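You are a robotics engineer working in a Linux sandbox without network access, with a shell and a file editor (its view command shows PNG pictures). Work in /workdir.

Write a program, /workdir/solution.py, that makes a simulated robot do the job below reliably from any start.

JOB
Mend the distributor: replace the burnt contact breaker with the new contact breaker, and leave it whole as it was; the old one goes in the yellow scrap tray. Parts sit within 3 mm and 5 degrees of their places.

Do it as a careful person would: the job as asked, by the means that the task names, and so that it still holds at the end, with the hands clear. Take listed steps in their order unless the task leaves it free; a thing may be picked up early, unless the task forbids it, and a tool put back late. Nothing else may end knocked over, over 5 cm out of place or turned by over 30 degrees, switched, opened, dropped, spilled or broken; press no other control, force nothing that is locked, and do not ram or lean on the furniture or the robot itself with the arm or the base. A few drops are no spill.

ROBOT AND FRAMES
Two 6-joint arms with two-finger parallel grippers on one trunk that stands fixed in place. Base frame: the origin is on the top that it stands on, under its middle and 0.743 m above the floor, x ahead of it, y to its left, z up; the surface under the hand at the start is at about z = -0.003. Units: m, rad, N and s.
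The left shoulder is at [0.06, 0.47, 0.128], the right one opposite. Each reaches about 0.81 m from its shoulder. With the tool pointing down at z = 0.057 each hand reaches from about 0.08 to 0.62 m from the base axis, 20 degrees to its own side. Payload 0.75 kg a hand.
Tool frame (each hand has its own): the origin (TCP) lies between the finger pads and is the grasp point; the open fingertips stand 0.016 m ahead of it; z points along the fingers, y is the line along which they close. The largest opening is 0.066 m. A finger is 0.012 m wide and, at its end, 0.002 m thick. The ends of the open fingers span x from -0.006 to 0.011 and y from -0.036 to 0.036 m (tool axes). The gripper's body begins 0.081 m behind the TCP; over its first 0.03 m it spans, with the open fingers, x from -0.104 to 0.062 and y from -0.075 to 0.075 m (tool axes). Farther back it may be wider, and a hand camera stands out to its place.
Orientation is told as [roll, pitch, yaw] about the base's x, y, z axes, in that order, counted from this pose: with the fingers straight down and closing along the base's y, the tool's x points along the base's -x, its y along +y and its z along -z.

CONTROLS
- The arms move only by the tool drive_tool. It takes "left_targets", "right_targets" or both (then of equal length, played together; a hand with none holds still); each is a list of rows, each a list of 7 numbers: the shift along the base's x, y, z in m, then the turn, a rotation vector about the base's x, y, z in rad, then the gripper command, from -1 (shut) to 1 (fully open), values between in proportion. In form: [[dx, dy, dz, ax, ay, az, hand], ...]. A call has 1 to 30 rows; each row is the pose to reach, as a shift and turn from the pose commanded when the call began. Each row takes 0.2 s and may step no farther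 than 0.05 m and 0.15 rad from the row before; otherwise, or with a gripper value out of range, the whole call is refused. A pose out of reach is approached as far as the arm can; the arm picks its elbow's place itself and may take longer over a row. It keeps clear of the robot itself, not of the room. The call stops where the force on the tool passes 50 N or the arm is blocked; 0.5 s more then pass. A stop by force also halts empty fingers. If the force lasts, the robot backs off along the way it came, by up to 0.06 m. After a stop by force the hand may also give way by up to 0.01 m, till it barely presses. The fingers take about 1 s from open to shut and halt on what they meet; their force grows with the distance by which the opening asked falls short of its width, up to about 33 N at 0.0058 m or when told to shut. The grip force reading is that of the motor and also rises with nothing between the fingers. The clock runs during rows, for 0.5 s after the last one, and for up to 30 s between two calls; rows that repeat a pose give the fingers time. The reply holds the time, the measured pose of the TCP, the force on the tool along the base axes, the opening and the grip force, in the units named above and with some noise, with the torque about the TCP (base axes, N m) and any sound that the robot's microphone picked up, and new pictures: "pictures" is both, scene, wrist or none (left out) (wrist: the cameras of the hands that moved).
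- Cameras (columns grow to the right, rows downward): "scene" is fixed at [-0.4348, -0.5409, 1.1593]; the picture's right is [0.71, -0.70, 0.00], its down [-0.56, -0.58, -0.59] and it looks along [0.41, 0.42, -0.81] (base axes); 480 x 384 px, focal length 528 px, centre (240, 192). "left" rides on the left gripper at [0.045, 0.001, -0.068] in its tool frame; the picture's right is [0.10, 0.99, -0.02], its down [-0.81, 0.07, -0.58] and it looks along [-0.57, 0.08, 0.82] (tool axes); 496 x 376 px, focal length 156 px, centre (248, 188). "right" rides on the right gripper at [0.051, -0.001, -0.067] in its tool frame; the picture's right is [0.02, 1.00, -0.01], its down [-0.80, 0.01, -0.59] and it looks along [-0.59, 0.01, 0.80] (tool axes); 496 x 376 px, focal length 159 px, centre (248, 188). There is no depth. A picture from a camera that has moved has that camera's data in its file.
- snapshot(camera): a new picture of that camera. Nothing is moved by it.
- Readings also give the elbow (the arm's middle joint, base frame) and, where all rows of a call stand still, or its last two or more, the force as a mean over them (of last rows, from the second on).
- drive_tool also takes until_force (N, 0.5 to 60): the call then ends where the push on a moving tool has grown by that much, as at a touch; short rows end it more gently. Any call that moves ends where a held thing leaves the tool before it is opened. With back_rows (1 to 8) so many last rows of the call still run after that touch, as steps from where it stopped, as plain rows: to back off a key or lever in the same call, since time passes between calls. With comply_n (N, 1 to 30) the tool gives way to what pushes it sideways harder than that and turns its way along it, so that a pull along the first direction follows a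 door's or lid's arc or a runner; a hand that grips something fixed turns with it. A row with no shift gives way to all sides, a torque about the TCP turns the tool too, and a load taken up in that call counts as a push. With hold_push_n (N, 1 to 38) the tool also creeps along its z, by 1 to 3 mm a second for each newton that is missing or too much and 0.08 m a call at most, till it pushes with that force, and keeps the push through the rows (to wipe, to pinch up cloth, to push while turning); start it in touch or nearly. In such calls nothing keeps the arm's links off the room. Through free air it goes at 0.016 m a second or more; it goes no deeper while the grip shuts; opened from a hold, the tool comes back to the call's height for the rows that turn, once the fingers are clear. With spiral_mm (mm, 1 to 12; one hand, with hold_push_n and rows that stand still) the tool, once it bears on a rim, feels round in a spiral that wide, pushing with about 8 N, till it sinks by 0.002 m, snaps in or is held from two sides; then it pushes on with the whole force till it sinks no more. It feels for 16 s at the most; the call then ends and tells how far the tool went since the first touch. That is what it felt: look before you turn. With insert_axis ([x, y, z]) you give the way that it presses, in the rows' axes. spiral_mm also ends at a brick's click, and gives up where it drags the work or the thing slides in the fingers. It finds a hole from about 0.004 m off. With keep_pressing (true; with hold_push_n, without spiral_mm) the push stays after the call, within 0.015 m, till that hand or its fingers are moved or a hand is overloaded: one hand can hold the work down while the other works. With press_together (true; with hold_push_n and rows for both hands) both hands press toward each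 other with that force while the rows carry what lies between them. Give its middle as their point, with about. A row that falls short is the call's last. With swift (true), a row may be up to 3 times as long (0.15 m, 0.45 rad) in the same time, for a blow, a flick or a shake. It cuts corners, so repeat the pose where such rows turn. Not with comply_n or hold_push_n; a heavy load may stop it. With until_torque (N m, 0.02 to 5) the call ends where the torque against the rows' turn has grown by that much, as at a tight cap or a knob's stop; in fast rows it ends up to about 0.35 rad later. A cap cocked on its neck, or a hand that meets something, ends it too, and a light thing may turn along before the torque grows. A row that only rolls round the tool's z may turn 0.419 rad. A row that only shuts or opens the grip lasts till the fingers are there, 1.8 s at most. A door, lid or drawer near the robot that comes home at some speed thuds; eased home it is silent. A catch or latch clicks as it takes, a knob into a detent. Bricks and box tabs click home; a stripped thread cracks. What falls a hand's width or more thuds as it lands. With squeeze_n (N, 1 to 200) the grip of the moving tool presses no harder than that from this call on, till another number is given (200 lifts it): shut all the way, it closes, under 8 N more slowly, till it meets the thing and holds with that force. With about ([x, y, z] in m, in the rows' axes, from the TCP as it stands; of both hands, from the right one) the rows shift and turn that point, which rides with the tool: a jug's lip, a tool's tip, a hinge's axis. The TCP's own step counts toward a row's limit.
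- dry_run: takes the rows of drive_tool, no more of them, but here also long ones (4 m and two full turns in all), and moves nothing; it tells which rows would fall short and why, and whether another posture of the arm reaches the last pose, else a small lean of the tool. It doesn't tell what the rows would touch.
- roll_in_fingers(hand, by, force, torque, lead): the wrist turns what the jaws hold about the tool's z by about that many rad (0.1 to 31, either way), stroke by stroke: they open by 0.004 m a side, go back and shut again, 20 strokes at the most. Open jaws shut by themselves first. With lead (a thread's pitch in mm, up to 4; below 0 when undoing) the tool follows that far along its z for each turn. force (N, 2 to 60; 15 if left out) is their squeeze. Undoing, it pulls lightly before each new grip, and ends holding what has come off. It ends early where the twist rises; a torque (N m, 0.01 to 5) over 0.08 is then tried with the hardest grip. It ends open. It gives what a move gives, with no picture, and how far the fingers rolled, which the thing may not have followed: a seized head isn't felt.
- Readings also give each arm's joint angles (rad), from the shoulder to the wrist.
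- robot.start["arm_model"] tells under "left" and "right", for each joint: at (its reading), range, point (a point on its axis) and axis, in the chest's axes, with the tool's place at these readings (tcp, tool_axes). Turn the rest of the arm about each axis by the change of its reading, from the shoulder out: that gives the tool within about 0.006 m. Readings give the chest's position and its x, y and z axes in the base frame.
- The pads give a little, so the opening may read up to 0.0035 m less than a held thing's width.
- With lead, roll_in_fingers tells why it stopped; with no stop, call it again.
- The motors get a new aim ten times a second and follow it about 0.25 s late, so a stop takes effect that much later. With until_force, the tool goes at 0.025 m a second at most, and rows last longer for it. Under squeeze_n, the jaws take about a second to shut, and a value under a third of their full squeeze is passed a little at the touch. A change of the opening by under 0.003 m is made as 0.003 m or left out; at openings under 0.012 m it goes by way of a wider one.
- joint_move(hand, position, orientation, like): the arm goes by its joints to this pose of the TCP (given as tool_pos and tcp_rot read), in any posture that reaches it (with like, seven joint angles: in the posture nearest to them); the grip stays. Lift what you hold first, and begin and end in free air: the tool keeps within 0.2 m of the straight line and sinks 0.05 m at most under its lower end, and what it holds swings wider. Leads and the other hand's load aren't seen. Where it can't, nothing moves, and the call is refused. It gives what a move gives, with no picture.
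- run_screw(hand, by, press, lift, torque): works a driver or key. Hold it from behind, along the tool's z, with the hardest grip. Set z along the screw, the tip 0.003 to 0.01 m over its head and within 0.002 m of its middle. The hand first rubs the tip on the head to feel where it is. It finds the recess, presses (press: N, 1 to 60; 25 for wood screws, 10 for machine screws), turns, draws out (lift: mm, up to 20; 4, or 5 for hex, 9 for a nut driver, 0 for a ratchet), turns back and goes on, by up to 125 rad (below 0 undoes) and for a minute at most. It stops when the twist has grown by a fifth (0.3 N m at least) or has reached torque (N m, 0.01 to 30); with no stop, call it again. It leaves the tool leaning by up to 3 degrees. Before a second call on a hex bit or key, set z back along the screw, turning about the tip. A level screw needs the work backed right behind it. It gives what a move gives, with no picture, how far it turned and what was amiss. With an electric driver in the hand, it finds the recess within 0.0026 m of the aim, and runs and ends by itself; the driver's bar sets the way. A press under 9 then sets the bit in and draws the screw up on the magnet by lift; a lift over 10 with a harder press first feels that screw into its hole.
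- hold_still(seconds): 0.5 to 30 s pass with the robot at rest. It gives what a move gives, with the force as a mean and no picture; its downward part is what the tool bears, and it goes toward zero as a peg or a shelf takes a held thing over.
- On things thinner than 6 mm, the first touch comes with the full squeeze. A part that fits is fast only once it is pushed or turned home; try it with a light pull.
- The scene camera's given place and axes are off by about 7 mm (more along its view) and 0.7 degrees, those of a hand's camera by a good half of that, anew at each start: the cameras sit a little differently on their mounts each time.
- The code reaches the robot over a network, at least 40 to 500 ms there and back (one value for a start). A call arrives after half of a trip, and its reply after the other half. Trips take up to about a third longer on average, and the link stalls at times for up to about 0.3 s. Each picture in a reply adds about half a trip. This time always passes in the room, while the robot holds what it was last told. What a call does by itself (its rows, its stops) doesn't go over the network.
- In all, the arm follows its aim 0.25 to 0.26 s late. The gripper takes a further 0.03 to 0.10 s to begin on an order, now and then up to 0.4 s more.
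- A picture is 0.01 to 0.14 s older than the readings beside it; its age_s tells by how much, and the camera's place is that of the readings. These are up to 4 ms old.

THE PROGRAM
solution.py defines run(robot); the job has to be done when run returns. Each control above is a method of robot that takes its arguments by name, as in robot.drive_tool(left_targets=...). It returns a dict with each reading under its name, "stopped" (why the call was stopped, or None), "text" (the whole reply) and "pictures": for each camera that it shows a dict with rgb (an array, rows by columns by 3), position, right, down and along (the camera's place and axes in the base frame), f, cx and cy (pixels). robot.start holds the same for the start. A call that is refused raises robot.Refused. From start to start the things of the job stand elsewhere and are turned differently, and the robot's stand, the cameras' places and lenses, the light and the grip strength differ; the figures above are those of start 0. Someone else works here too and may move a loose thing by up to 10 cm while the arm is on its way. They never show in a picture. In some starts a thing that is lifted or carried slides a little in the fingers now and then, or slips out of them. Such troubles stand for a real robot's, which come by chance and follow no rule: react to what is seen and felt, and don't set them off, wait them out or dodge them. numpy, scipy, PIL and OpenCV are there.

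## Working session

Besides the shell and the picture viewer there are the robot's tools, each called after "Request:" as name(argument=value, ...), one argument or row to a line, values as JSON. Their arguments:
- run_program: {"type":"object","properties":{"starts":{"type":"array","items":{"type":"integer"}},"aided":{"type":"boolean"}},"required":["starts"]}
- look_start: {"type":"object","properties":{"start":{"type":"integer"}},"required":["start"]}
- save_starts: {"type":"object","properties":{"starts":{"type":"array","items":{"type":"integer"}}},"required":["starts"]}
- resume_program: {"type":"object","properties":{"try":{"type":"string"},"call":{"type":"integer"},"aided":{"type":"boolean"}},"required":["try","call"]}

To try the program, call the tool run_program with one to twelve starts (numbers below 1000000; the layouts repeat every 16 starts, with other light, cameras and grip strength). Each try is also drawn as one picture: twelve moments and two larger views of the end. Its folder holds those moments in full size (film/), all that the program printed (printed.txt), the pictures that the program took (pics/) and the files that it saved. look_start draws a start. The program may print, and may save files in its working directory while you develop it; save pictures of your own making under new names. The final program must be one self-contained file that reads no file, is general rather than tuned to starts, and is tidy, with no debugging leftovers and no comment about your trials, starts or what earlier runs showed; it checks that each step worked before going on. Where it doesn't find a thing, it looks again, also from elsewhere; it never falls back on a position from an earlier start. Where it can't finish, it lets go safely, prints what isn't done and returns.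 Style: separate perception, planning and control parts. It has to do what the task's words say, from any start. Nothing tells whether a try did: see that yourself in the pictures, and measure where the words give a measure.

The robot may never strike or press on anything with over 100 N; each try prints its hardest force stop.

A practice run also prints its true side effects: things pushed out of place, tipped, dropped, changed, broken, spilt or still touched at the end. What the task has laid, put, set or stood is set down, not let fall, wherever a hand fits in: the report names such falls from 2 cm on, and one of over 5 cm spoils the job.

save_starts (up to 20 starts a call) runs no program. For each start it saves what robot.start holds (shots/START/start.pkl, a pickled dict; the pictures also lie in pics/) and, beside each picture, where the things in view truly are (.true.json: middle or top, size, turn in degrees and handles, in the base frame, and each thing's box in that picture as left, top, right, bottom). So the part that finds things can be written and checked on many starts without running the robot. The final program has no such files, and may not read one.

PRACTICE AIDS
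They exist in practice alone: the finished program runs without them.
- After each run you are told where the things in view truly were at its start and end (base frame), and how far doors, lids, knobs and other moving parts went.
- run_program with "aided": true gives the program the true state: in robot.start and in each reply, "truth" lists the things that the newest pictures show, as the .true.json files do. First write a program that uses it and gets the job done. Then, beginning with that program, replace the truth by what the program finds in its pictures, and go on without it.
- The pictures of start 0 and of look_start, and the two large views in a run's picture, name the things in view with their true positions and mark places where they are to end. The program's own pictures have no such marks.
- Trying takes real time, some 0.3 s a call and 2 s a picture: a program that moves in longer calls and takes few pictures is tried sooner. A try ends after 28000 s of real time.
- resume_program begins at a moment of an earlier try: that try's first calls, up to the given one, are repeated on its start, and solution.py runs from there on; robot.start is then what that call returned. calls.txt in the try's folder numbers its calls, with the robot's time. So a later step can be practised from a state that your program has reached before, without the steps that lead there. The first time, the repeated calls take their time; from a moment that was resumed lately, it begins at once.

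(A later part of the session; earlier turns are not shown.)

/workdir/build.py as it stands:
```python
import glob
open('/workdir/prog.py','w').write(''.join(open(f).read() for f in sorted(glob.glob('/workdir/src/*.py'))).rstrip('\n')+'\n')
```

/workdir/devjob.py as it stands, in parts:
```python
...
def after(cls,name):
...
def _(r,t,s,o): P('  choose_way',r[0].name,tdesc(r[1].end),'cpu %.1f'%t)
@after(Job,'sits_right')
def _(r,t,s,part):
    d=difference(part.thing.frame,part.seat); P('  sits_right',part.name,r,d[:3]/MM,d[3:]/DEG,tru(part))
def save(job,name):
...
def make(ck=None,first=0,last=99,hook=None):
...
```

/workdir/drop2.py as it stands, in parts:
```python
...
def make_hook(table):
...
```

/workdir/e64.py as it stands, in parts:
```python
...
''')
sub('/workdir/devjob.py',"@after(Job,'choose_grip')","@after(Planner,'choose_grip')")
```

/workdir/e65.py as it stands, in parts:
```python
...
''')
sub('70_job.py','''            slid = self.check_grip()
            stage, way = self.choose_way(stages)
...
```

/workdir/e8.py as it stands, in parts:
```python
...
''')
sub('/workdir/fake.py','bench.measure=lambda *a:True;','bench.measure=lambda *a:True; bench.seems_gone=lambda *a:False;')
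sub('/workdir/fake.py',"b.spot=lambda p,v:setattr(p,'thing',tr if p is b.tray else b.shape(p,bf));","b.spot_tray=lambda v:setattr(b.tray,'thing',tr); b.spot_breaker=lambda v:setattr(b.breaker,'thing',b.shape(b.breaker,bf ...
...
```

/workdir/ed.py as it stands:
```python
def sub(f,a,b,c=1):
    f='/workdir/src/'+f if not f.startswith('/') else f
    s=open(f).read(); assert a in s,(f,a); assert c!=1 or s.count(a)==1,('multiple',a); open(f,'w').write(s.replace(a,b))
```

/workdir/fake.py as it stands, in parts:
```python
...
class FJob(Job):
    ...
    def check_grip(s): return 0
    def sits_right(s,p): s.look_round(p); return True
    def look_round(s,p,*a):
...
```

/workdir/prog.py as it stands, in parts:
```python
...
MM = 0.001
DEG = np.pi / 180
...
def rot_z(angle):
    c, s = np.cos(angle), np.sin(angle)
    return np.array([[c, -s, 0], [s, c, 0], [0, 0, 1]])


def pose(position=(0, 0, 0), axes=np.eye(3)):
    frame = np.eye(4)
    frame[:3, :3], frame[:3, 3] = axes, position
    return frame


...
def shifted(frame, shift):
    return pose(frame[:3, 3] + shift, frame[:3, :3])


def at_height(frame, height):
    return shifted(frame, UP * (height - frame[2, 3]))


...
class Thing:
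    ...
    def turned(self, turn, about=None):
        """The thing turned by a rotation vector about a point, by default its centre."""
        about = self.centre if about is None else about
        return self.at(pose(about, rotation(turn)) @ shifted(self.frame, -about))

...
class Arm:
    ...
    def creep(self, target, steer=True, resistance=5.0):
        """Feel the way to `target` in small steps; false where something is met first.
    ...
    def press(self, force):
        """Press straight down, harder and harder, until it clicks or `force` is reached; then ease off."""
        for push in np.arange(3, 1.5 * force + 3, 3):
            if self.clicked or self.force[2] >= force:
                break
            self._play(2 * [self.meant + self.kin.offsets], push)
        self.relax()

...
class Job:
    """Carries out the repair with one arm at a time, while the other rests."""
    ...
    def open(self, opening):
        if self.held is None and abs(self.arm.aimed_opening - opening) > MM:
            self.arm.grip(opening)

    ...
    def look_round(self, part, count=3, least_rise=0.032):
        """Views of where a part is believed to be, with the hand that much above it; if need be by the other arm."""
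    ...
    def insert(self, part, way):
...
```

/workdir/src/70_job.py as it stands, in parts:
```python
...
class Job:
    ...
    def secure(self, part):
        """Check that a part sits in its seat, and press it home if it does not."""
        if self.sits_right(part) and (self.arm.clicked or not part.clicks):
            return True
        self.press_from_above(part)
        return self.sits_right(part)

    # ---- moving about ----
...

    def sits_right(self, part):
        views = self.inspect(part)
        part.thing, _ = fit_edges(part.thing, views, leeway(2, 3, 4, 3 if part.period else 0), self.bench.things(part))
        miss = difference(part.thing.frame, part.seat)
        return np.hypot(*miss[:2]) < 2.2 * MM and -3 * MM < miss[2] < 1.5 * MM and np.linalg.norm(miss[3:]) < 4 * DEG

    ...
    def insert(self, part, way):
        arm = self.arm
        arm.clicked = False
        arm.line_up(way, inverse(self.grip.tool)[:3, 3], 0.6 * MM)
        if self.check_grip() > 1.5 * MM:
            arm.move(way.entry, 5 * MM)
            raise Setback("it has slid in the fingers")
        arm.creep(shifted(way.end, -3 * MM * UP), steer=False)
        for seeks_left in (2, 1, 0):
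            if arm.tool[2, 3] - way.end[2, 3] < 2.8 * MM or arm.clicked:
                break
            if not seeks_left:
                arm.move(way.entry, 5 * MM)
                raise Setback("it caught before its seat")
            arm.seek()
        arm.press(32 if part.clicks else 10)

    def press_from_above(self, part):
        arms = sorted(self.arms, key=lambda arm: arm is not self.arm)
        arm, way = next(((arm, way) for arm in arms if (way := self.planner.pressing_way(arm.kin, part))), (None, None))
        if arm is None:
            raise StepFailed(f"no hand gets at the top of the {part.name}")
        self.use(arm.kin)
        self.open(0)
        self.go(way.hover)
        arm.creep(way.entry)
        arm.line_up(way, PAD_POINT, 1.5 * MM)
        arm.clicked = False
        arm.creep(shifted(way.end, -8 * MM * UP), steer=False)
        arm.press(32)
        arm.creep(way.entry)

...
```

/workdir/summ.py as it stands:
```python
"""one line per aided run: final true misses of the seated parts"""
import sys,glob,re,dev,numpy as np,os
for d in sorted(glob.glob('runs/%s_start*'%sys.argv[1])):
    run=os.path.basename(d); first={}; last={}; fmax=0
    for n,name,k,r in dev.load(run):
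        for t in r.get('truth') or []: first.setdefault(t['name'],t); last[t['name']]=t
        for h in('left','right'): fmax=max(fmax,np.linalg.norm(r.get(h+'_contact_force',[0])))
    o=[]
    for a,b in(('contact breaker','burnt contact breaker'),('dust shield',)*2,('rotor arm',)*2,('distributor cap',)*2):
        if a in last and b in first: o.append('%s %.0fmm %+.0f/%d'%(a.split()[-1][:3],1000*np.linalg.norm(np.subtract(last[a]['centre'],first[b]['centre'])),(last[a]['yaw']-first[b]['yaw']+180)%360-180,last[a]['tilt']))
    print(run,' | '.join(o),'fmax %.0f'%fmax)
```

Request:
run_program(
  starts=[102,106,107,109,112,110,111,114,115,116,117,120],
  aided=true,
)

```text
start 102: the program ran to its end; ended at 1212 s after 841 calls; force stops 0; side effects: none; picture: runs/034_start102/film.png
truly, at the start (base frame, m): contact breaker middle [0.045, 0.059, 0.007], turned 3.0 degrees; distributor cap middle [0.143, 0.056, 0.14], turned -90.0 degrees; yellow scrap tray top [0.139, -0.22, 0.002], turned -91.0 degrees; distributor leaflet middle [0.336, 0.087, 0.122], turned -95.0 degrees; scrap tray middle [0.139, -0.22, 0.01], turned -91.0 degrees; mainshaft leaflet middle [0.606, 0.055, 0.122], turned 91.0 degrees
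truly, at the end (base frame, m): distributor cap middle [0.143, 0.056, 0.14], turned -90.0 degrees; burnt contact breaker middle [0.14, -0.219, 0.011], turned -31.0 degrees; yellow scrap tray top [0.14, -0.218, 0.002], turned -91.0 degrees; scrap tray middle [0.14, -0.218, 0.01], turned -91.0 degrees; distributor leaflet middle [0.336, 0.087, 0.122], turned -95.0 degrees
#840 The distributor is mended. calls 841 t 1212 real 1015 s

start 106: the program ran to its end; ended at 1286 s after 747 calls; force stops 0; side effects: none; picture: runs/034_start106/film.png
truly, at the start (base frame, m): contact breaker middle [0.134, -0.15, 0.005], turned 138.0 degrees; distributor cap middle [0.116, 0.023, 0.126], turned -92.0 degrees; yellow scrap tray top [0.134, -0.244, 0.0], turned -94.0 degrees; distributor leaflet middle [0.318, -0.11, 0.119], turned -99.0 degrees; scrap tray middle [0.134, -0.244, 0.009], turned -94.0 degrees
truly, at the end (base frame, m): distributor cap middle [0.116, 0.023, 0.126], turned -92.0 degrees; burnt contact breaker middle [0.134, -0.245, 0.009], turned -31.0 degrees; yellow scrap tray top [0.134, -0.244, 0.0], turned -94.0 degrees; scrap tray middle [0.134, -0.244, 0.009], turned -94.0 degrees; distributor leaflet middle [0.318, -0.11, 0.119], turned -99.0 degrees
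#746 The distributor is mended. calls 747 t 1285 real 1024 s

start 107: the program ran to its end; ended at 1248 s after 720 calls; force stops 0; side effects: none; picture: runs/034_start107/film.png
truly, at the start (base frame, m): contact breaker middle [0.086, -0.093, -0.001], turned 46.0 degrees; distributor cap middle [0.121, 0.077, 0.124], turned -88.0 degrees; yellow scrap tray top [0.162, -0.193, -0.006], turned -92.0 degrees; distributor leaflet middle [0.326, -0.011, 0.129], turned -83.0 degrees; scrap tray middle [0.162, -0.193, 0.003], turned -92.0 degrees; mainshaft leaflet middle [0.557, 0.091, 0.129], turned 92.0 degrees
truly, at the end (base frame, m): distributor cap middle [0.121, 0.077, 0.124], turned -88.0 degrees; burnt contact breaker middle [0.161, -0.191, 0.003], turned -29.0 degrees; yellow scrap tray top [0.162, -0.192, -0.006], turned -92.0 degrees; scrap tray middle [0.162, -0.192, 0.003], turned -92.0 degrees
#718 The distributor is mended. calls 720 t 1248 real 989 s

start 109: the program ran to its end; ended at 1421 s after 808 calls; force stops 0; side effects: none; picture: runs/034_start109/film.png
truly, at the start (base frame, m): contact breaker middle [0.076, -0.092, 0.001], turned -20.0 degrees; distributor cap middle [0.143, 0.07, 0.122], turned -95.0 degrees; yellow scrap tray top [0.087, -0.174, -0.004], turned 10.0 degrees; distributor leaflet middle [0.369, 0.167, 0.119], turned -93.0 degrees; scrap tray middle [0.087, -0.174, 0.004], turned 10.0 degrees; mainshaft leaflet middle [0.578, 0.032, 0.119], turned 85.0 degrees
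truly, at the end (base frame, m): distributor cap middle [0.143, 0.07, 0.122], turned -94.0 degrees; burnt contact breaker middle [0.087, -0.174, 0.005], turned -32.0 degrees; yellow scrap tray top [0.087, -0.174, -0.004], turned 10.0 degrees; distributor leaflet middle [0.369, 0.167, 0.119], turned -93.0 degrees; scrap tray middle [0.087, -0.174, 0.004], turned 10.0 degrees
#553 rotor arm: the rotor arm is not where it should be; trying again | #807 The distributor is mended. calls 808 t 1421 real 1081 s

start 112: the program ran to its end; ended at 1318 s after 759 calls; force stops 0; side effects: none; picture: runs/034_start112/film.png
truly, at the start (base frame, m): contact breaker middle [0.006, -0.133, 0.005], turned -175.0 degrees; distributor cap middle [0.114, 0.064, 0.123], turned -89.0 degrees; yellow scrap tray top [0.147, -0.219, 0.001], turned -98.0 degrees; distributor leaflet middle [0.314, 0.116, 0.128], turned -85.0 degrees; scrap tray middle [0.147, -0.219, 0.01], turned -98.0 degrees; mainshaft leaflet middle [0.549, 0.095, 0.128], turned 95.0 degrees
truly, at the end (base frame, m): distributor cap middle [0.114, 0.064, 0.123], turned -89.0 degrees; burnt contact breaker middle [0.147, -0.216, 0.009], turned -30.0 degrees; yellow scrap tray top [0.147, -0.219, 0.001], turned -98.0 degrees; scrap tray middle [0.147, -0.219, 0.01], turned -98.0 degrees; distributor leaflet middle [0.314, 0.116, 0.128], turned -85.0 degrees
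#758 The distributor is mended. calls 759 t 1318 real 1047 s

start 110: the program ran to its end; ended at 1257 s after 728 calls; force stops 0; side effects: none; picture: runs/034_start110/film.png
truly, at the start (base frame, m): contact breaker middle [0.07, -0.075, 0.004], turned 112.0 degrees; distributor cap middle [0.123, 0.04, 0.125], turned -91.0 degrees; yellow scrap tray top [0.154, -0.236, -0.001], turned -102.0 degrees; scrap tray middle [0.154, -0.236, 0.007], turned -102.0 degrees; distributor leaflet middle [0.306, 0.073, 0.123], turned -97.0 degrees; mainshaft leaflet middle [0.559, 0.031, 0.123], turned 89.0 degrees
truly, at the end (base frame, m): distributor cap middle [0.123, 0.04, 0.125], turned -91.0 degrees; burnt contact breaker middle [0.139, -0.23, 0.008], turned 91.0 degrees; yellow scrap tray top [0.154, -0.236, -0.001], turned -102.0 degrees; scrap tray middle [0.154, -0.236, 0.007], turned -102.0 degrees; distributor leaflet middle [0.306, 0.073, 0.123], turned -97.0 degrees
#727 The distributor is mended. calls 728 t 1257 real 988 s

start 111: the program ran to its end; ended at 1398 s after 740 calls; force stops 0; side effects: none; picture: runs/034_start111/film.png
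truly, at the start (base frame, m): contact breaker middle [0.091, 0.214, 0.007], turned 105.0 degrees; distributor cap middle [0.1, 0.064, 0.129], turned -85.0 degrees; yellow scrap tray top [0.076, -0.168, 0.002], turned -174.0 degrees; distributor leaflet middle [0.323, 0.048, 0.131], turned -85.0 degrees; mainshaft leaflet middle [0.535, 0.105, 0.131], turned 95.0 degrees
truly, at the end (base frame, m): distributor cap middle [0.1, 0.064, 0.129], turned -84.0 degrees; burnt contact breaker middle [0.076, -0.168, 0.011], turned -1.0 degrees; yellow scrap tray top [0.076, -0.167, 0.002], turned -174.0 degrees; scrap tray middle [0.076, -0.167, 0.011], turned -174.0 degrees; distributor leaflet middle [0.323, 0.048, 0.131], turned -85.0 degrees
#739 The distributor is mended. calls 740 t 1397 real 1063 s

start 114: the program ran to its end; ended at 1331 s after 910 calls; force stops 0; side effects: none; picture: runs/034_start114/film.png
truly, at the start (base frame, m): contact breaker middle [0.016, -0.123, 0.002], turned 135.0 degrees; distributor cap middle [0.137, 0.081, 0.132], turned -85.0 degrees; yellow scrap tray top [0.157, -0.193, -0.002], turned -99.0 degrees; distributor leaflet middle [0.349, 0.066, 0.118], turned -92.0 degrees; scrap tray middle [0.157, -0.193, 0.007], turned -99.0 degrees; mainshaft leaflet middle [0.558, 0.136, 0.118], turned 88.0 degrees
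truly, at the end (base frame, m): distributor cap middle [0.137, 0.081, 0.132], turned -86.0 degrees; burnt contact breaker middle [0.158, -0.19, 0.007], turned -30.0 degrees; yellow scrap tray top [0.157, -0.193, -0.002], turned -99.0 degrees; scrap tray middle [0.157, -0.193, 0.007], turned -99.0 degrees; distributor leaflet middle [0.349, 0.066, 0.118], turned -92.0 degrees
#909 The distributor is mended. calls 910 t 1331 real 1086 s

start 115: the program ran to its end; ended at 1160 s after 748 calls; force stops 0; side effects: none; picture: runs/034_start115/film.png
truly, at the start (base frame, m): contact breaker middle [0.018, -0.106, 0.007], turned -134.0 degrees; distributor cap middle [0.12, -0.028, 0.134], turned -89.0 degrees; yellow scrap tray top [0.166, -0.285, 0.002], turned -95.0 degrees; scrap tray middle [0.166, -0.285, 0.01], turned -95.0 degrees
truly, at the end (base frame, m): distributor cap middle [0.12, -0.028, 0.134], turned -89.0 degrees; burnt contact breaker middle [0.164, -0.285, 0.011], turned -30.0 degrees; yellow scrap tray top [0.166, -0.285, 0.002], turned -95.0 degrees; scrap tray middle [0.166, -0.285, 0.01], turned -95.0 degrees; distributor leaflet middle [0.305, 0.076, 0.136], turned -86.0 degrees
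#747 The distributor is mended. calls 748 t 1160 real 949 s

start 116: the program ran to its end; ended at 1300 s after 828 calls; force stops 0; side effects: none; picture: runs/034_start116/film.png
truly, at the start (base frame, m): contact breaker middle [0.047, 0.082, 0.01], turned 55.0 degrees; distributor cap middle [0.114, 0.022, 0.147], turned -92.0 degrees; yellow scrap tray top [0.036, -0.207, 0.004], turned -77.0 degrees; distributor leaflet middle [0.304, 0.024, 0.135], turned -99.0 degrees; mainshaft leaflet middle [0.55, 0.011, 0.135], turned 88.0 degrees; scrap tray middle [0.036, -0.207, 0.012], turned -77.0 degrees
truly, at the end (base frame, m): distributor cap middle [0.114, 0.022, 0.147], turned -91.0 degrees; burnt contact breaker middle [0.035, -0.205, 0.013], turned 0.0 degrees; yellow scrap tray top [0.036, -0.206, 0.004], turned -77.0 degrees; scrap tray middle [0.036, -0.206, 0.012], turned -77.0 degrees; distributor leaflet middle [0.304, 0.024, 0.135], turned -99.0 degrees
#827 The distributor is mended. calls 828 t 1300 real 1064 s

start 117: the program ran to its end; ended at 1318 s after 832 calls; force stops 0; side effects: none; picture: runs/034_start117/film.png
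truly, at the start (base frame, m): contact breaker middle [0.208, -0.047, 0.008], turned 27.0 degrees; distributor cap middle [0.135, 0.011, 0.144], turned -86.0 degrees; yellow scrap tray top [0.193, -0.262, 0.003], turned -93.0 degrees; scrap tray middle [0.193, -0.262, 0.012], turned -93.0 degrees; distributor leaflet middle [0.345, -0.002, 0.128], turned -88.0 degrees
truly, at the end (base frame, m): distributor cap middle [0.135, 0.011, 0.144], turned -86.0 degrees; burnt contact breaker middle [0.194, -0.259, 0.013], turned -31.0 degrees; yellow scrap tray top [0.193, -0.262, 0.003], turned -93.0 degrees; scrap tray middle [0.193, -0.262, 0.012], turned -93.0 degrees
#831 The distributor is mended. calls 832 t 1318 real 1035 s

start 120: the program ran to its end; ended at 1147 s after 708 calls; force stops 0; side effects: none; picture: runs/034_start120/film.png
truly, at the start (base frame, m): contact breaker middle [0.192, -0.02, 0.0], turned 101.0 degrees; distributor cap middle [0.13, 0.079, 0.128], turned -90.0 degrees; yellow scrap tray top [0.162, -0.17, -0.005], turned -97.0 degrees; distributor leaflet middle [0.354, 0.081, 0.122], turned -90.0 degrees; mainshaft leaflet middle [0.573, 0.06, 0.122], turned 90.0 degrees
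truly, at the end (base frame, m): distributor cap middle [0.13, 0.079, 0.128], turned -90.0 degrees; burnt contact breaker middle [0.164, -0.169, 0.004], turned -30.0 degrees; yellow scrap tray top [0.163, -0.17, -0.005], turned -97.0 degrees; scrap tray middle [0.163, -0.17, 0.003], turned -97.0 degrees; distributor leaflet middle [0.354, 0.081, 0.122], turned -90.0 degrees
#707 The distributor is mended. calls 708 t 1147 real 922 s
```

```bash
cd /workdir; cp prog.py prog_v3.py; python summ.py 034; for r in runs/034_start*; do echo $r $(grep -c ' seek ' $r/out.txt) seeks, $(grep -c 'heard: snap' $r/out.txt) snaps, $(grep -c 'thud' $r/out.txt) thuds, presses $(grep -c ' press ' $r/out.txt), $(grep sits_right $r/out.txt | grep -c False) notright; done; grep -h 'sits_right' runs/034_start*/out.txt | sed 's/TRUE.*//' | awk '{$1="";print}' | sort | cut -c1-110
```

```text
034_start102 bre 0mm +0/0 | shi 1mm +0/0 | arm 0mm +0/0 | cap 0mm +0/0 fmax 30
034_start106 bre 0mm +1/0 | shi 1mm +2/0 | arm 0mm +0/0 | cap 0mm +0/0 fmax 27
034_start107 bre 0mm +1/0 | shi 1mm +1/0 | arm 0mm +1/0 | cap 0mm +0/0 fmax 26
034_start109 bre 0mm +0/0 | shi 1mm +2/0 | arm 0mm +1/0 | cap 0mm +1/0 fmax 17
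034_start110 bre 0mm +1/0 | shi 0mm +2/0 | arm 0mm +0/0 | cap 0mm +0/0 fmax 24
034_start111 bre 0mm +1/0 | shi 0mm +0/0 | arm 0mm +1/0 | cap 0mm +1/0 fmax 30
034_start112 bre 0mm -1/0 | shi 0mm +0/0 | arm 0mm +4/0 | cap 0mm +0/0 fmax 25
034_start114 bre 0mm +1/0 | shi 1mm -1/0 | arm 0mm +2/0 | cap 0mm -1/0 fmax 38
034_start115 bre 0mm +0/0 | shi 1mm +0/0 | arm 0mm -1/0 | cap 0mm +0/0 fmax 31
034_start116 bre 0mm +0/0 | shi 0mm +1/0 | arm 0mm +1/0 | cap 0mm +1/0 fmax 27
034_start117 bre 0mm +0/0 | shi 0mm -1/0 | arm 0mm +0/0 | cap 0mm +0/0 fmax 34
034_start120 bre 0mm +0/0 | shi 0mm +0/0 | arm 0mm +1/0 | cap 0mm +0/0 fmax 29
runs/034_start102 0 seeks, 2 snaps, 0 thuds, presses 4, 0 notright
runs/034_start106 0 seeks, 2 snaps, 0 thuds, presses 4, 0 notright
runs/034_start107 1 seeks, 2 snaps, 0 thuds, presses 4, 0 notright
runs/034_start109 1 seeks, 2 snaps, 0 thuds, presses 4, 0 notright
runs/034_start110 2 seeks, 2 snaps, 0 thuds, presses 4, 0 notright
runs/034_start111 0 seeks, 2 snaps, 0 thuds, presses 4, 0 notright
runs/034_start112 2 seeks, 2 snaps, 0 thuds, presses 4, 0 notright
runs/034_start114 4 seeks, 3 snaps, 0 thuds, presses 7, 2 notright
runs/034_start115 1 seeks, 2 snaps, 0 thuds, presses 4, 0 notright
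runs/034_start116 1 seeks, 2 snaps, 0 thuds, presses 4, 0 notright
runs/034_start117 0 seeks, 2 snaps, 0 thuds, presses 5, 0 notright
runs/034_start120 1 seeks, 2 snaps, 0 thuds, presses 4, 0 notright
 sits_right cap True [ 0.05 0.07 -0.05] [-0.00 0.03 0.17]
 sits_right cap True [ 0.11 -0.32 0.25] [-0.29 -0.01 -0.16]
 sits_right cap True [ 0.11 0.08 -0.03] [ 0.04 -0.05 0.14]
 sits_right cap True [ 0.27 -0.13 0.17] [-0.16 -0.17 -0.21]
 sits_right cap True [ 0.30 -0.20 0.03] [-0.15 -0.12 0.04]
 sits_right cap True [ 0.52 0.03 -0.13] [ 0.01 -0.44 -0.20]
 sits_right cap True [-0.02 -0.14 0.06] [-0.17 -0.01 0.20]
 sits_right cap True [-0.02 -0.28 0.06] [-0.10 -0.03 0.15]
 sits_right cap True [-0.03 0.35 0.23] [0.11 0.02 0.41]
 sits_right cap True [-0.21 -0.02 -0.11] [-0.33 0.16 -0.00]
 sits_right cap True [-0.24 0.29 -0.25] [ 0.17 -0.06 -0.06]
 sits_right cap True [-0.34 -0.04 -0.14] [-0.17 0.18 0.06]
 sits_right dust shield True [ 0.04 0.38 -0.13] [ 0.17 0.66 -0.00]
 sits_right dust shield True [ 0.19 -0.59 0.14] [-0.79 0.38 0.00]
 sits_right dust shield True [ 0.22 -0.51 0.09] [-0.13 0.09 0.00]
 sits_right dust shield True [ 0.22 -0.51 0.10] [-0.33 0.35 -0.01]
 sits_right dust shield True [ 0.34 -0.22 0.04] [ 0.21 -0.72 0.00]
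 sits_right dust shield True [-0.05 -0.60 0.02] [0.08 0.01 0.00]
 sits_right dust shield True [-0.10 -0.43 -0.04] [-0.27 0.28 0.00]
 sits_right dust shield True [-0.13 -0.08 0.02] [-0.28 0.50 0.00]
 sits_right dust shield True [-0.26 -0.02 0.07] [-0.10 0.25 -0.00]
 sits_right dust shield True [-0.46 0.20 -0.35] [ 0.37 0.58 -0.00]
 sits_right dust shield True [-0.52 0.06 -0.18] [-0.55 0.75 -0.00]
 sits_right dust shield True [-0.53 -0.21 -0.03] [ 0.32 1.25 -0.00]
 sits_right new breaker True [ 0.03 0.06 -0.13] [ 0.10 -0.24 0.55]
 sits_right new breaker True [ 0.04 -0.04 -1.34] [0.34 0.84 0.46]
 sits_right new breaker True [ 0.05 -0.04 -0.45] [ 0.59 -1.42 0.99]
 sits_right new breaker True [-0.05 -1.19 -0.55] [-0.57 -0.56 -0.52]
 sits_right new breaker True [-0.05 0.43 0.40] [-0.34 0.07 -1.16]
 sits_right new breaker True [-0.14 -0.62 0.27] [-1.20 -0.56 -0.84]
 sits_right new breaker True [-0.27 -0.12 -0.64] [-0.44 0.76 0.33]
 sits_right new breaker True [-0.29 0.10 -0.40] [ 0.21 -0.68 0.86]
 sits_right new breaker True [-0.40 -1.68 -0.68] [-0.46 -0.55 -0.84]
 sits_right new breaker True [-0.46 -1.37 -0.49] [ 0.04 -1.08 1.40]
 sits_right new breaker True [-0.48 -0.36 -0.96] [-1.27 0.82 -0.17]
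 sits_right new breaker True [0.45 1.68 0.21] [-0.06 -0.43 0.40]
 sits_right rotor arm False [-0.04 -0.06 -0.25] [ 0.05 -0.23 -6.69]
 sits_right rotor arm False [0.02 0.08 1.15] [-0.36 0.17 -6.54]
 sits_right rotor arm True [ 0.11 -0.05 0.05] [0.13 0.18 0.42]
 sits_right rotor arm True [ 0.29 -0.39 1.14] [-0.31 0.12 0.05]
 sits_right rotor arm True [-0.00 -0.00 -0.13] [-0.13 0.49 3.76]
 sits_right rotor arm True [-0.01 -0.04 0.10] [ 0.39 -0.03 0.14]
 sits_right rotor arm True [-0.04 0.13 -0.01] [0.20 0.01 0.03]
 sits_right rotor arm True [-0.09 0.20 -0.04] [-0.19 -0.16 1.65]
 sits_right rotor arm True [-0.10 -0.01 0.16] [0.44 0.17 1.14]
 sits_right rotor arm True [-0.12 -0.14 -0.09] [-0.72 0.95 0.13]
 sits_right rotor arm True [-0.15 -0.01 0.06] [0.11 0.30 0.82]
 sits_right rotor arm True [-0.21 -0.11 -0.21] [-0.13 0.62 0.19]
 sits_right rotor arm True [-0.28 -0.09 1.12] [-0.49 0.09 2.51]
 sits_right rotor arm True [-0.32 -0.19 -0.19] [ 0.32 0.71 -1.26]
 sits_right rotor arm True [0.02 0.05 0.28] [0.30 0.36 0.08]
 sits_right rotor arm True [0.08 0.02 0.05] [-0.71 -0.50 -0.42]
```

```bash
cd /workdir && for r in 114 112; do echo == $r; awk '/===== 7/,/===== 8/' runs/034_start$r/out.txt | grep 'in hand\|!!!!\|seek\|press\|False dir\|sits_r\|heard\|grip 0\|measure' | cut -c1-215 | head -24; done; echo == 117;  awk '/===== 7/,/===== 9/' runs/034_start117/out.txt | grep '!!!!\|seek\|press\|False dir\|sits_r\|heard' | cut -c1-260
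```

```text
== 114
#541   measure rotor arm True [185.92 195.95  -7.13] yaw -149.4 tilt 0.0 TRUE [179.00 193.00  -7.00] yaw -149.0 tilt 0
#560    grip 0.0 -> 23.2 {'squeeze_n': 200}
#569   in hand: moved [ 0.28  0.36 -0.35] [ 0.04 -0.02  0.46] score 1.84 [186.26 195.52  11.02] yaw -149.9 tilt 0.2 TRUE [179.00 193.00  11.00] yaw -149.0 tilt 0 w 23.2
#573   in hand: moved [ 0.09  0.06 -0.28] [-0.03 -0.13 -0.26] score 1.92 [138.14  80.87 148.44] yaw -84.8 tilt 0.5 TRUE [137.00  74.00 148.00] yaw -85.0 tilt 0 w 23.2
#591   in hand: moved [ 0.19  0.02 -0.24] [-0.02 -0.07  0.07] score 1.94 [138.33  81.25 135.96] yaw -85.1 tilt 0.3 TRUE [137.00  75.00 135.00] yaw -85.0 tilt 0 w 23.2
#593    creep l -> False dir [ 0.00 -0.03 -1.00] miss [ 0.19 -0.41 15.36] [-0.25 -0.07  0.27] 16.8/3 15.3/10
   #595 t=880.0 drive_tool: the left tool went since the first touch: [0.0002, -0.0009, -0.0052] | stopped in row 3 (left hand): it sank and bears again, or is held from two sides; the commanded pose is now the meas
#595    seek l clicked False 0.0/6 -5.2/1 side [ 0.08 -0.88]
   #597 t=888.7 drive_tool: the left tool went since the first touch: [0.0002, 0.0017, -0.0065] | stopped in row 3 (left hand): it sank and bears again, or is held from two sides; the commanded pose is now the measu
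#597    seek l clicked False 0.0/2 -6.1/4 side [0.28 1.73]
#614    press l clicked False 0.0/3 0.0/4 0.0/6 0.0/6 -0.1/9 -0.1/11 -0.2/14 -0.2/18 -0.2/21 -0.3/22 -0.3/26 -1.0/26 -2.5/26 -4.2/27 -4.6/30 -4.6/32 -4.2/-0 side [-0.31 -0.00]
#635   measure rotor arm True [138.67  80.69 121.59] yaw -91.4 tilt 0.3 TRUE [136.00  75.00 122.00] yaw -92.0 tilt 0
#635   sits_right rotor arm False [0.02 0.08 1.15] [-0.36  0.17 -6.54] TRUE [136.00  75.00 122.00] yaw -92.0 tilt 0
#636    grip 0.0 -> 0.0 {}
#644    creep l -> False dir [-0.04  0.01 -1.00] miss [ 0.46 -0.31  9.72] [0.16 0.06 0.24] 9.7/10 9.7/12
   #652 t=958.2 drive_tool: heard: snap
#653    press l clicked True 0.0/17 0.0/20 0.0/19 -0.1/20 -0.1/26 -0.1/25 -0.2/27 -1.0/30 -1.0/5 side [0.11 0.72]
#666   measure rotor arm True [138.40  80.40 120.24] yaw -91.5 tilt 0.7 TRUE [136.00  75.00 121.00] yaw -92.0 tilt 0
#666   sits_right rotor arm False [-0.04 -0.06 -0.25] [ 0.05 -0.23 -6.69] TRUE [136.00  75.00 121.00] yaw -92.0 tilt 0
#672   measure rotor arm True [138.56  80.47 120.17] yaw -91.3 tilt 0.3 TRUE [136.00  75.00 121.00] yaw -92.0 tilt 0
#690    grip 0.0 -> 23.0 {'squeeze_n': 200}
   #694 t=1024.2 drive_tool: heard: pop
#699   in hand: moved [ 0.30  0.37 -0.56] [ 0.05 -0.08  0.78] score 2.07 [139.02  81.57 138.13] yaw -92.2 tilt 0.6 TRUE [137.00  75.00 138.00] yaw -92.0 tilt 1 w 23.0
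#705   in hand: moved [ 0.23  0.11 -0.49] [ 0.04 -0.18  0.38] score 2.20 [138.16  80.96 149.64] yaw -85.3 tilt 0.6 TRUE [137.00  74.00 149.00] yaw -84.0 tilt 0 w 23.0
== 112
#567   measure rotor arm True [142.57 195.27  -4.88] yaw -60.3 tilt 0.0 TRUE [152.00 189.00  -3.00] yaw -60.0 tilt 0
#584    grip 0.0 -> 21.4 {'squeeze_n': 200}
#593   in hand: moved [ 0.94  0.03 -0.66] [ 0.01 -0.05  0.49] score 2.10 [142.50 196.31  14.29] yaw -60.7 tilt 0.2 TRUE [152.00 190.00  15.00] yaw -61.0 tilt 0 w 21.4
#596   in hand: moved [ 0.14 -0.03 -0.24] [ 0.09 -0.02  0.35] score 2.05 [106.41  65.35 139.55] yaw -88.8 tilt 0.3 TRUE [112.00  58.00 140.00] yaw -88.0 tilt 0 w 21.4
#606   in hand: moved [ 0.16 -0.03 -0.23] [ 0.08  0.01 -0.01] score 2.01 [108.09  65.37 127.97] yaw -88.5 tilt 0.4 TRUE [114.00  58.00 128.00] yaw -88.0 tilt 1 w 21.4
#609    creep l -> False dir [-0.01  0.00 -1.00] miss [ 0.15  0.04 13.87] [-0.16 -0.03  0.05] 16.2/2 13.9/3 13.9/12
   #611 t=1051.8 drive_tool: the left tool went since the first touch: [-0.0001, -0.0008, -0.005] | stopped in row 3 (left hand): it sank and bears again, or is held from two sides; the commanded pose is now the mea
#611    seek l clicked False -0.0/4 -4.9/3 side [-0.10 -0.72]
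   #613 t=1066.7 drive_tool: the left tool went since the first touch: [0.0, 0.0011, -0.0063] | heard: snap | stopped in row 3 (left hand): it sank and bears again, or is held from two sides; the commanded pose is n
#613    seek l clicked True 0.0/-2 -6.5/4 side [0.02 1.20]
#614    press l clicked True -0.0/-1 side [-0.00  0.00]
#634   measure rotor arm True [107.82  65.36 112.12] yaw -84.7 tilt 0.5 TRUE [114.00  59.00 113.00] yaw -85.0 tilt 0
#634   sits_right rotor arm True [-0.00 -0.00 -0.13] [-0.13  0.49  3.76] TRUE [114.00  59.00 113.00] yaw -85.0 tilt 0
== 117
#639    creep l -> False dir [ 0.01 -0.00 -1.00] miss [-0.01 -0.15  4.57] [-0.36 -0.04 -0.07] 15.5/2 11.3/2 9.0/2 7.3/1 4.6/5 4.6/12
#650    press l clicked False 0.0/10 -0.1/12 -0.1/16 -0.1/15 -0.4/22 -1.1/19 -4.3/19 -7.3/20 -7.3/22 -7.4/33 -7.2/9 side [-0.02 -0.49]
#675   sits_right rotor arm True [ 0.29 -0.39  1.14] [-0.31  0.12  0.05] TRUE [136.00   5.00 134.00] yaw -86.0 tilt 0
#684    creep l -> False dir [ 0.10  0.04 -0.99] miss [-0.35  0.61  8.53] [-0.84 -0.02 -0.18] 8.5/3 8.4/5 8.5/7 8.5/9
   #692 t=1089.6 drive_tool: heard: snap
#693    press l clicked True 0.0/12 0.0/8 0.0/11 -0.1/15 -0.1/14 -0.1/19 -0.2/21 -1.0/22 -1.0/4 side [-0.00  0.51]
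#705   sits_right rotor arm True [-0.21 -0.11 -0.21] [-0.13  0.62  0.19] TRUE [135.00   5.00 132.00] yaw -86.0 tilt 0
#790    creep l -> False dir [ 0.00 -0.02 -1.00] miss [-0.03 -0.72  3.59] [-0.60 -0.08 -0.12] 11.5/1 9.0/2 6.0/1 3.7/10 3.6/13
   #792 t=1236.6 drive_tool: heard: snap
#793    press l clicked True 0.0/12 -1.0/14 -1.0/-5 side [0.10 0.40]
#822   sits_right cap True [ 0.11 -0.32  0.25] [-0.29 -0.01 -0.16] TRUE [135.00  11.00  99.00] yaw -86.0 tilt 0
```

```bash
cd /workdir && python - <<'E'
from ed import sub
sub('70_job.py','''        arm.creep(shifted(way.end, -3 * MM * UP), steer=False)
        for seeks_left in (2, 1, 0):
''','''        for seeks_left in (2, 1, 0):
            arm.creep(at_height(arm.goal, way.end[2, 3] - 3 * MM), steer=False, resistance=9 - 2 * seeks_left)
''')
sub('70_job.py','''        if self.sits_right(part) and (self.arm.clicked or not part.clicks):
            return True
        self.press_from_above(part)
        return self.sits_right(part)
''','''        aside, proud, lean, turn = self.seating(part)
        if aside < 2.8 * MM and turn < 3.2 * DEG and not self.is_home(part, proud, lean):
            self.press_from_above(part)
            aside, proud, lean, turn = self.seating(part)
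        return aside < 2.8 * MM and turn < 3.2 * DEG and self.is_home(part, proud, lean)

    def is_home(self, part, proud, lean):
        unheard = part.clicks and not self.arm.clicked
        return -3 * MM < proud < (0.5 if unheard else 2) * MM and lean < 3.5 * DEG
''')
sub('70_job.py','''    def sits_right(self, part):
''','''    def seating(self, part):
        """How far a part is beside and above its seat, and how far it leans and is turned."""
''')
sub('70_job.py','''        return np.hypot(*miss[:2]) < 2.2 * MM and -3 * MM < miss[2] < 1.5 * MM and np.linalg.norm(miss[3:]) < 4 * DEG''','''        return np.hypot(*miss[:2]), miss[2], np.hypot(*miss[3:5]), abs(miss[5])''')
sub('70_job.py','''        arm.press(32)
''','''        arm.press(42 if part.clicks else 20)
''')
E
python summ.py 030; python summ.py 029; grep -h 'sits_right.*False' runs/0[123]*/out.txt | cut -c1-150; grep -h 'sits_right cap\|sits_right rotor' runs/0[123]*/out.txt | sed 's/.*sits_right //; s/\[/ /g; s/\]/ /g; s/rotor arm/rotor/' | awk '{print $1,$5}' | sort -k1,1 -k2n | awk '{a[$1]=a[$1]" "$2} END{for(k in a) print k,a[k]}'
```

```text
030_start19 bre 0mm +1/0 | shi 1mm -27/0 | arm 142mm +161/90 | cap 315mm -1/0 fmax 25
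030_start21 bre 0mm +0/0 | shi 0mm -1/0 | arm 0mm +1/0 | cap 0mm -1/0 fmax 25
030_start23 shi 0mm +0/0 | arm 0mm +0/0 | cap 159mm -142/111 fmax 13
030_start25 bre 155mm -51/0 | shi 233mm -23/0 | arm 189mm +4/0 | cap 354mm +79/0 fmax 46
029_start16 bre 0mm -2/0 | shi 0mm +19/0 | arm 178mm +7/90 | cap 229mm -1/0 fmax 23
029_start18 bre 1mm +0/0 | shi 238mm -18/0 | arm 199mm +167/0 | cap 221mm +25/0 fmax 28
#635   sits_right rotor arm False [0.02 0.08 1.15] [-0.36  0.17 -6.54] TRUE [136.00  75.00 122.00] yaw -92.0 tilt 0
#666   sits_right rotor arm False [-0.04 -0.06 -0.25] [ 0.05 -0.23 -6.69] TRUE [136.00  75.00 121.00] yaw -92.0 tilt 0
rotor  -0.56 -0.46 -0.46 -0.42 -0.38 -0.37 -0.27 -0.25 -0.24 -0.21 -0.21 -0.20 -0.19 -0.16 -0.13 -0.09 -0.09 -0.06 -0.06 -0.05 -0.04 -0.04 -0.04 -0.04 -0.01 0.02 0.04 0.05 0.05 0.05 0.06 0.10 0.13 0.16 0.28 0.79 0.98 1.12 1.14 1.15
cap  -0.50 -0.25 -0.25 -0.24 -0.20 -0.16 -0.14 -0.13 -0.13 -0.11 -0.11 -0.11 -0.07 -0.05 -0.05 -0.04 -0.04 -0.03 -0.02 -0.02 0.01 0.03 0.06 0.06 0.08 0.11 0.11 0.12 0.17 0.23 0.23 0.25 0.27 0.35
```

```bash
cd /workdir && grep -l 'sits_right rotor arm True \[.* 0.79\]\|sits_right rotor arm True \[.* 0.98\]' runs/0*/out.txt | while read f; do echo $f; awk '/===== 7/,/===== 8/' $f | grep 'sits_right\|snap' | cut -c1-150; done; python - <<'E'
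from ed import sub
sub('70_job.py','''        aside, proud, lean, turn = self.seating(part)
        if aside < 2.8 * MM and turn < 3.2 * DEG and not self.is_home(part, proud, lean):
            self.press_from_above(part)
            aside, proud, lean, turn = self.seating(part)
        return aside < 2.8 * MM and turn < 3.2 * DEG and self.is_home(part, proud, lean)

    def is_home(self, part, proud, lean):
        unheard = part.clicks and not self.arm.clicked
        return -3 * MM < proud < (0.5 if unheard else 2) * MM and lean < 3.5 * DEG
''','''        in_line, is_home = self.seating(part)
        if in_line and not is_home and part is not self.bench.shield:
            self.press_from_above(part)
            in_line, is_home = self.seating(part)
        return in_line and is_home
''')
sub('70_job.py','''"""How far a part is beside and above its seat, and how far it leans and is turned."""''','''"""Whether a part is in line with its seat, and whether it is all the way down."""''')
sub('70_job.py','''        return np.hypot(*miss[:2]), miss[2], np.hypot(*miss[3:5]), abs(miss[5])''','''        most_proud = 0.6 * MM if part.clicks and not self.arm.clicked else 2 * MM
        return (np.hypot(*miss[:2]) < 2.8 * MM and abs(miss[5]) < 3.2 * DEG,
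                -3 * MM < miss[2] < most_proud and np.hypot(*miss[3:5]) < 3.5 * DEG)''')
s=open('/workdir/devjob.py').read().replace("@after(Job,'sits_right')","@after(Job,'seating')").replace("part.name,r,d[:3]/MM","part.name,all(r),d[:3]/MM"); open('/workdir/devjob.py','w').write(s)
s=open('/workdir/fake.py').read().replace("def sits_right(s,p): s.look_round(p); return True","def seating(s,p): s.look_round(p); return True,True"); open('/workdir/fake.py','w').write(s)
E
python build.py
cat > exp1.py <<'E'
from prog import *
def hook(job,i):
    c=job.bench.cap; c.seat=c.seat@pose(axes=rot_z(-np.pi/2)); Job.ATTEMPTS=2
E
ck=$(cd runs; ls 034_start120/ck_*_s8.pkl); cat > solution.py <<E
import sys; sys.path.insert(0,'/workdir')
import devjob,exp1
run=devjob.make(ck='$ck',first=8,last=8,hook=exp1.hook)
E
cat solution.py
```

```text
runs/019_start2/out.txt
#709   sits_right rotor arm True [-0.75 -0.52  0.98] [-1.49  1.40 -1.83] TRUE [137.00  74.00 122.00] yaw -86.0 tilt 0
   #727 t=1289.5 drive_tool: heard: snap
#742   sits_right rotor arm True [-0.42 -0.30 -0.05] [-1.43  1.39 -1.73] TRUE [137.00  75.00 121.00] yaw -86.0 tilt 0
runs/027_start8/out.txt
#619   sits_right rotor arm True [-0.56 -0.01  0.79] [-1.25  0.98 -1.26] TRUE [130.00  74.00 118.00] yaw -90.0 tilt 0
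   #636 t=900.7 drive_tool: heard: snap
#651   sits_right rotor arm True [-0.19 -0.43 -0.38] [-1.62  0.34 -0.17] TRUE [130.00  73.00 117.00] yaw -90.0 tilt 0
import sys; sys.path.insert(0,'/workdir')
import devjob,exp1
run=devjob.make(ck='034_start120/ck_596_s8.pkl',first=8,last=8,hook=exp1.hook)
```

Request:
resume_program(
  try="034_start120",
  call=596,
  aided=true,
)

```text
start 120: the program ran to its end; ended at 1113 s after 98 calls; force stops 0; side effects: none; picture: runs/035_start120/film.png
truly, at the start (base frame, m): contact breaker middle [0.192, -0.02, 0.0], turned 101.0 degrees; distributor cap middle [0.13, 0.079, 0.128], turned -90.0 degrees; yellow scrap tray top [0.162, -0.17, -0.005], turned -97.0 degrees; distributor leaflet middle [0.354, 0.081, 0.122], turned -90.0 degrees; mainshaft leaflet middle [0.573, 0.06, 0.122], turned 90.0 degrees
truly, at the end (base frame, m): distributor cap middle [0.13, 0.079, 0.128], turned -180.0 degrees; burnt contact breaker middle [0.164, -0.169, 0.004], turned -30.0 degrees; yellow scrap tray top [0.163, -0.17, -0.005], turned -97.0 degrees; scrap tray middle [0.163, -0.17, 0.003], turned -97.0 degrees; distributor leaflet middle [0.354, 0.081, 0.122], turned -90.0 degrees
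#97 The distributor is mended. calls 98 t 1113 real 100 s
```

```bash
cd /workdir && grep 'snap\|sits_right' runs/035_start120/out.txt | cut -c1-150; cat drop2.py
```

```text
   #70 t=1066.7 drive_tool: heard: snap
#97   sits_right cap True [ 0.46  0.11 -0.16] [ 0.09 -0.48 -0.11] TRUE [130.00  79.00  86.00] yaw -180.0 tilt 0
"""dev only: lets go of the held part on purpose, to exercise the recovery"""
import devjob,os,re
from devjob import *
def make_hook(table):
    start=int(re.search(r'start(\d+)',os.getcwd()).group(1))
    todo=list(table.get(start,[])); st={'step':0,'n':0}
    def drop(job,tag):
        a=job.arm; P('DROP',job.held.name,tag,tdesc(a.tool))
        g=2*(a.opening+.005)/FULL_OPENING-1
        a.robot.drive_tool(**{a.hand+'_targets':[[0,0,0,0,0,0,min(g,1)]]})
        a.aimed_opening=min(a.opening+.005,FULL_OPENING); a.holding=False
        raise Setback('dropped on purpose')
    def due(tag):
        if (st['step'],tag) in todo: todo.remove((st['step'],tag)); return True
    old_put,old_creep,old_play=Job.put,Arm.creep,Arm._play
    def put(s,stages):
        if due('lift'): drop(s,'lift')
        st['putting']=True
        try: return old_put(s,stages)
        finally: st['putting']=False
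    Job.put=put
    for name in('insert','set_down'):
        def f(s,*a,old=getattr(Job,name)):
            if due('entry'): drop(s,'entry')
            return old(s,*a)
        setattr(Job,name,f)
    def play(s,path):
        job=devjob.R.job
        if job.held and len(path)>5 and st.get('putting') and due('mid'):
            old_play(s,path[:len(path)//2-1]); drop(job,'mid')
        old_play(s,path)
    Arm._play=play
    def hook(job,i): st['step']=i
    return hook
```

```bash
cd /workdir && sed -i 's/def play(s,path):/def play(s,path,*a):/; s/^        old_play(s,path)$/        old_play(s,path,*a)/' drop2.py && sed -i "s/\[-700:\]/[-330:]/" devjob.py && cat > solution.py <<'E'
import sys; sys.path.insert(0,'/workdir')
import devjob,drop2
run=devjob.make(hook=drop2.make_hook({121:[(1,'mid'),(5,'mid')],122:[(2,'mid'),(6,'mid')],123:[(3,'mid'),(7,'mid')],124:[(4,'mid'),(8,'mid')],
125:[(1,'lift'),(7,'entry')],126:[(2,'lift'),(8,'entry')],127:[(4,'lift'),(6,'entry')],128:[(5,'entry'),(8,'mid')],129:[(3,'lift'),(5,'mid')],
130:[(1,'mid'),(7,'mid')],131:[(2,'mid'),(5,'entry')],132:[(5,'mid'),(6,'mid')]}))
E
cp solution.py sol_drop36.py
```

```text
(no output)
```

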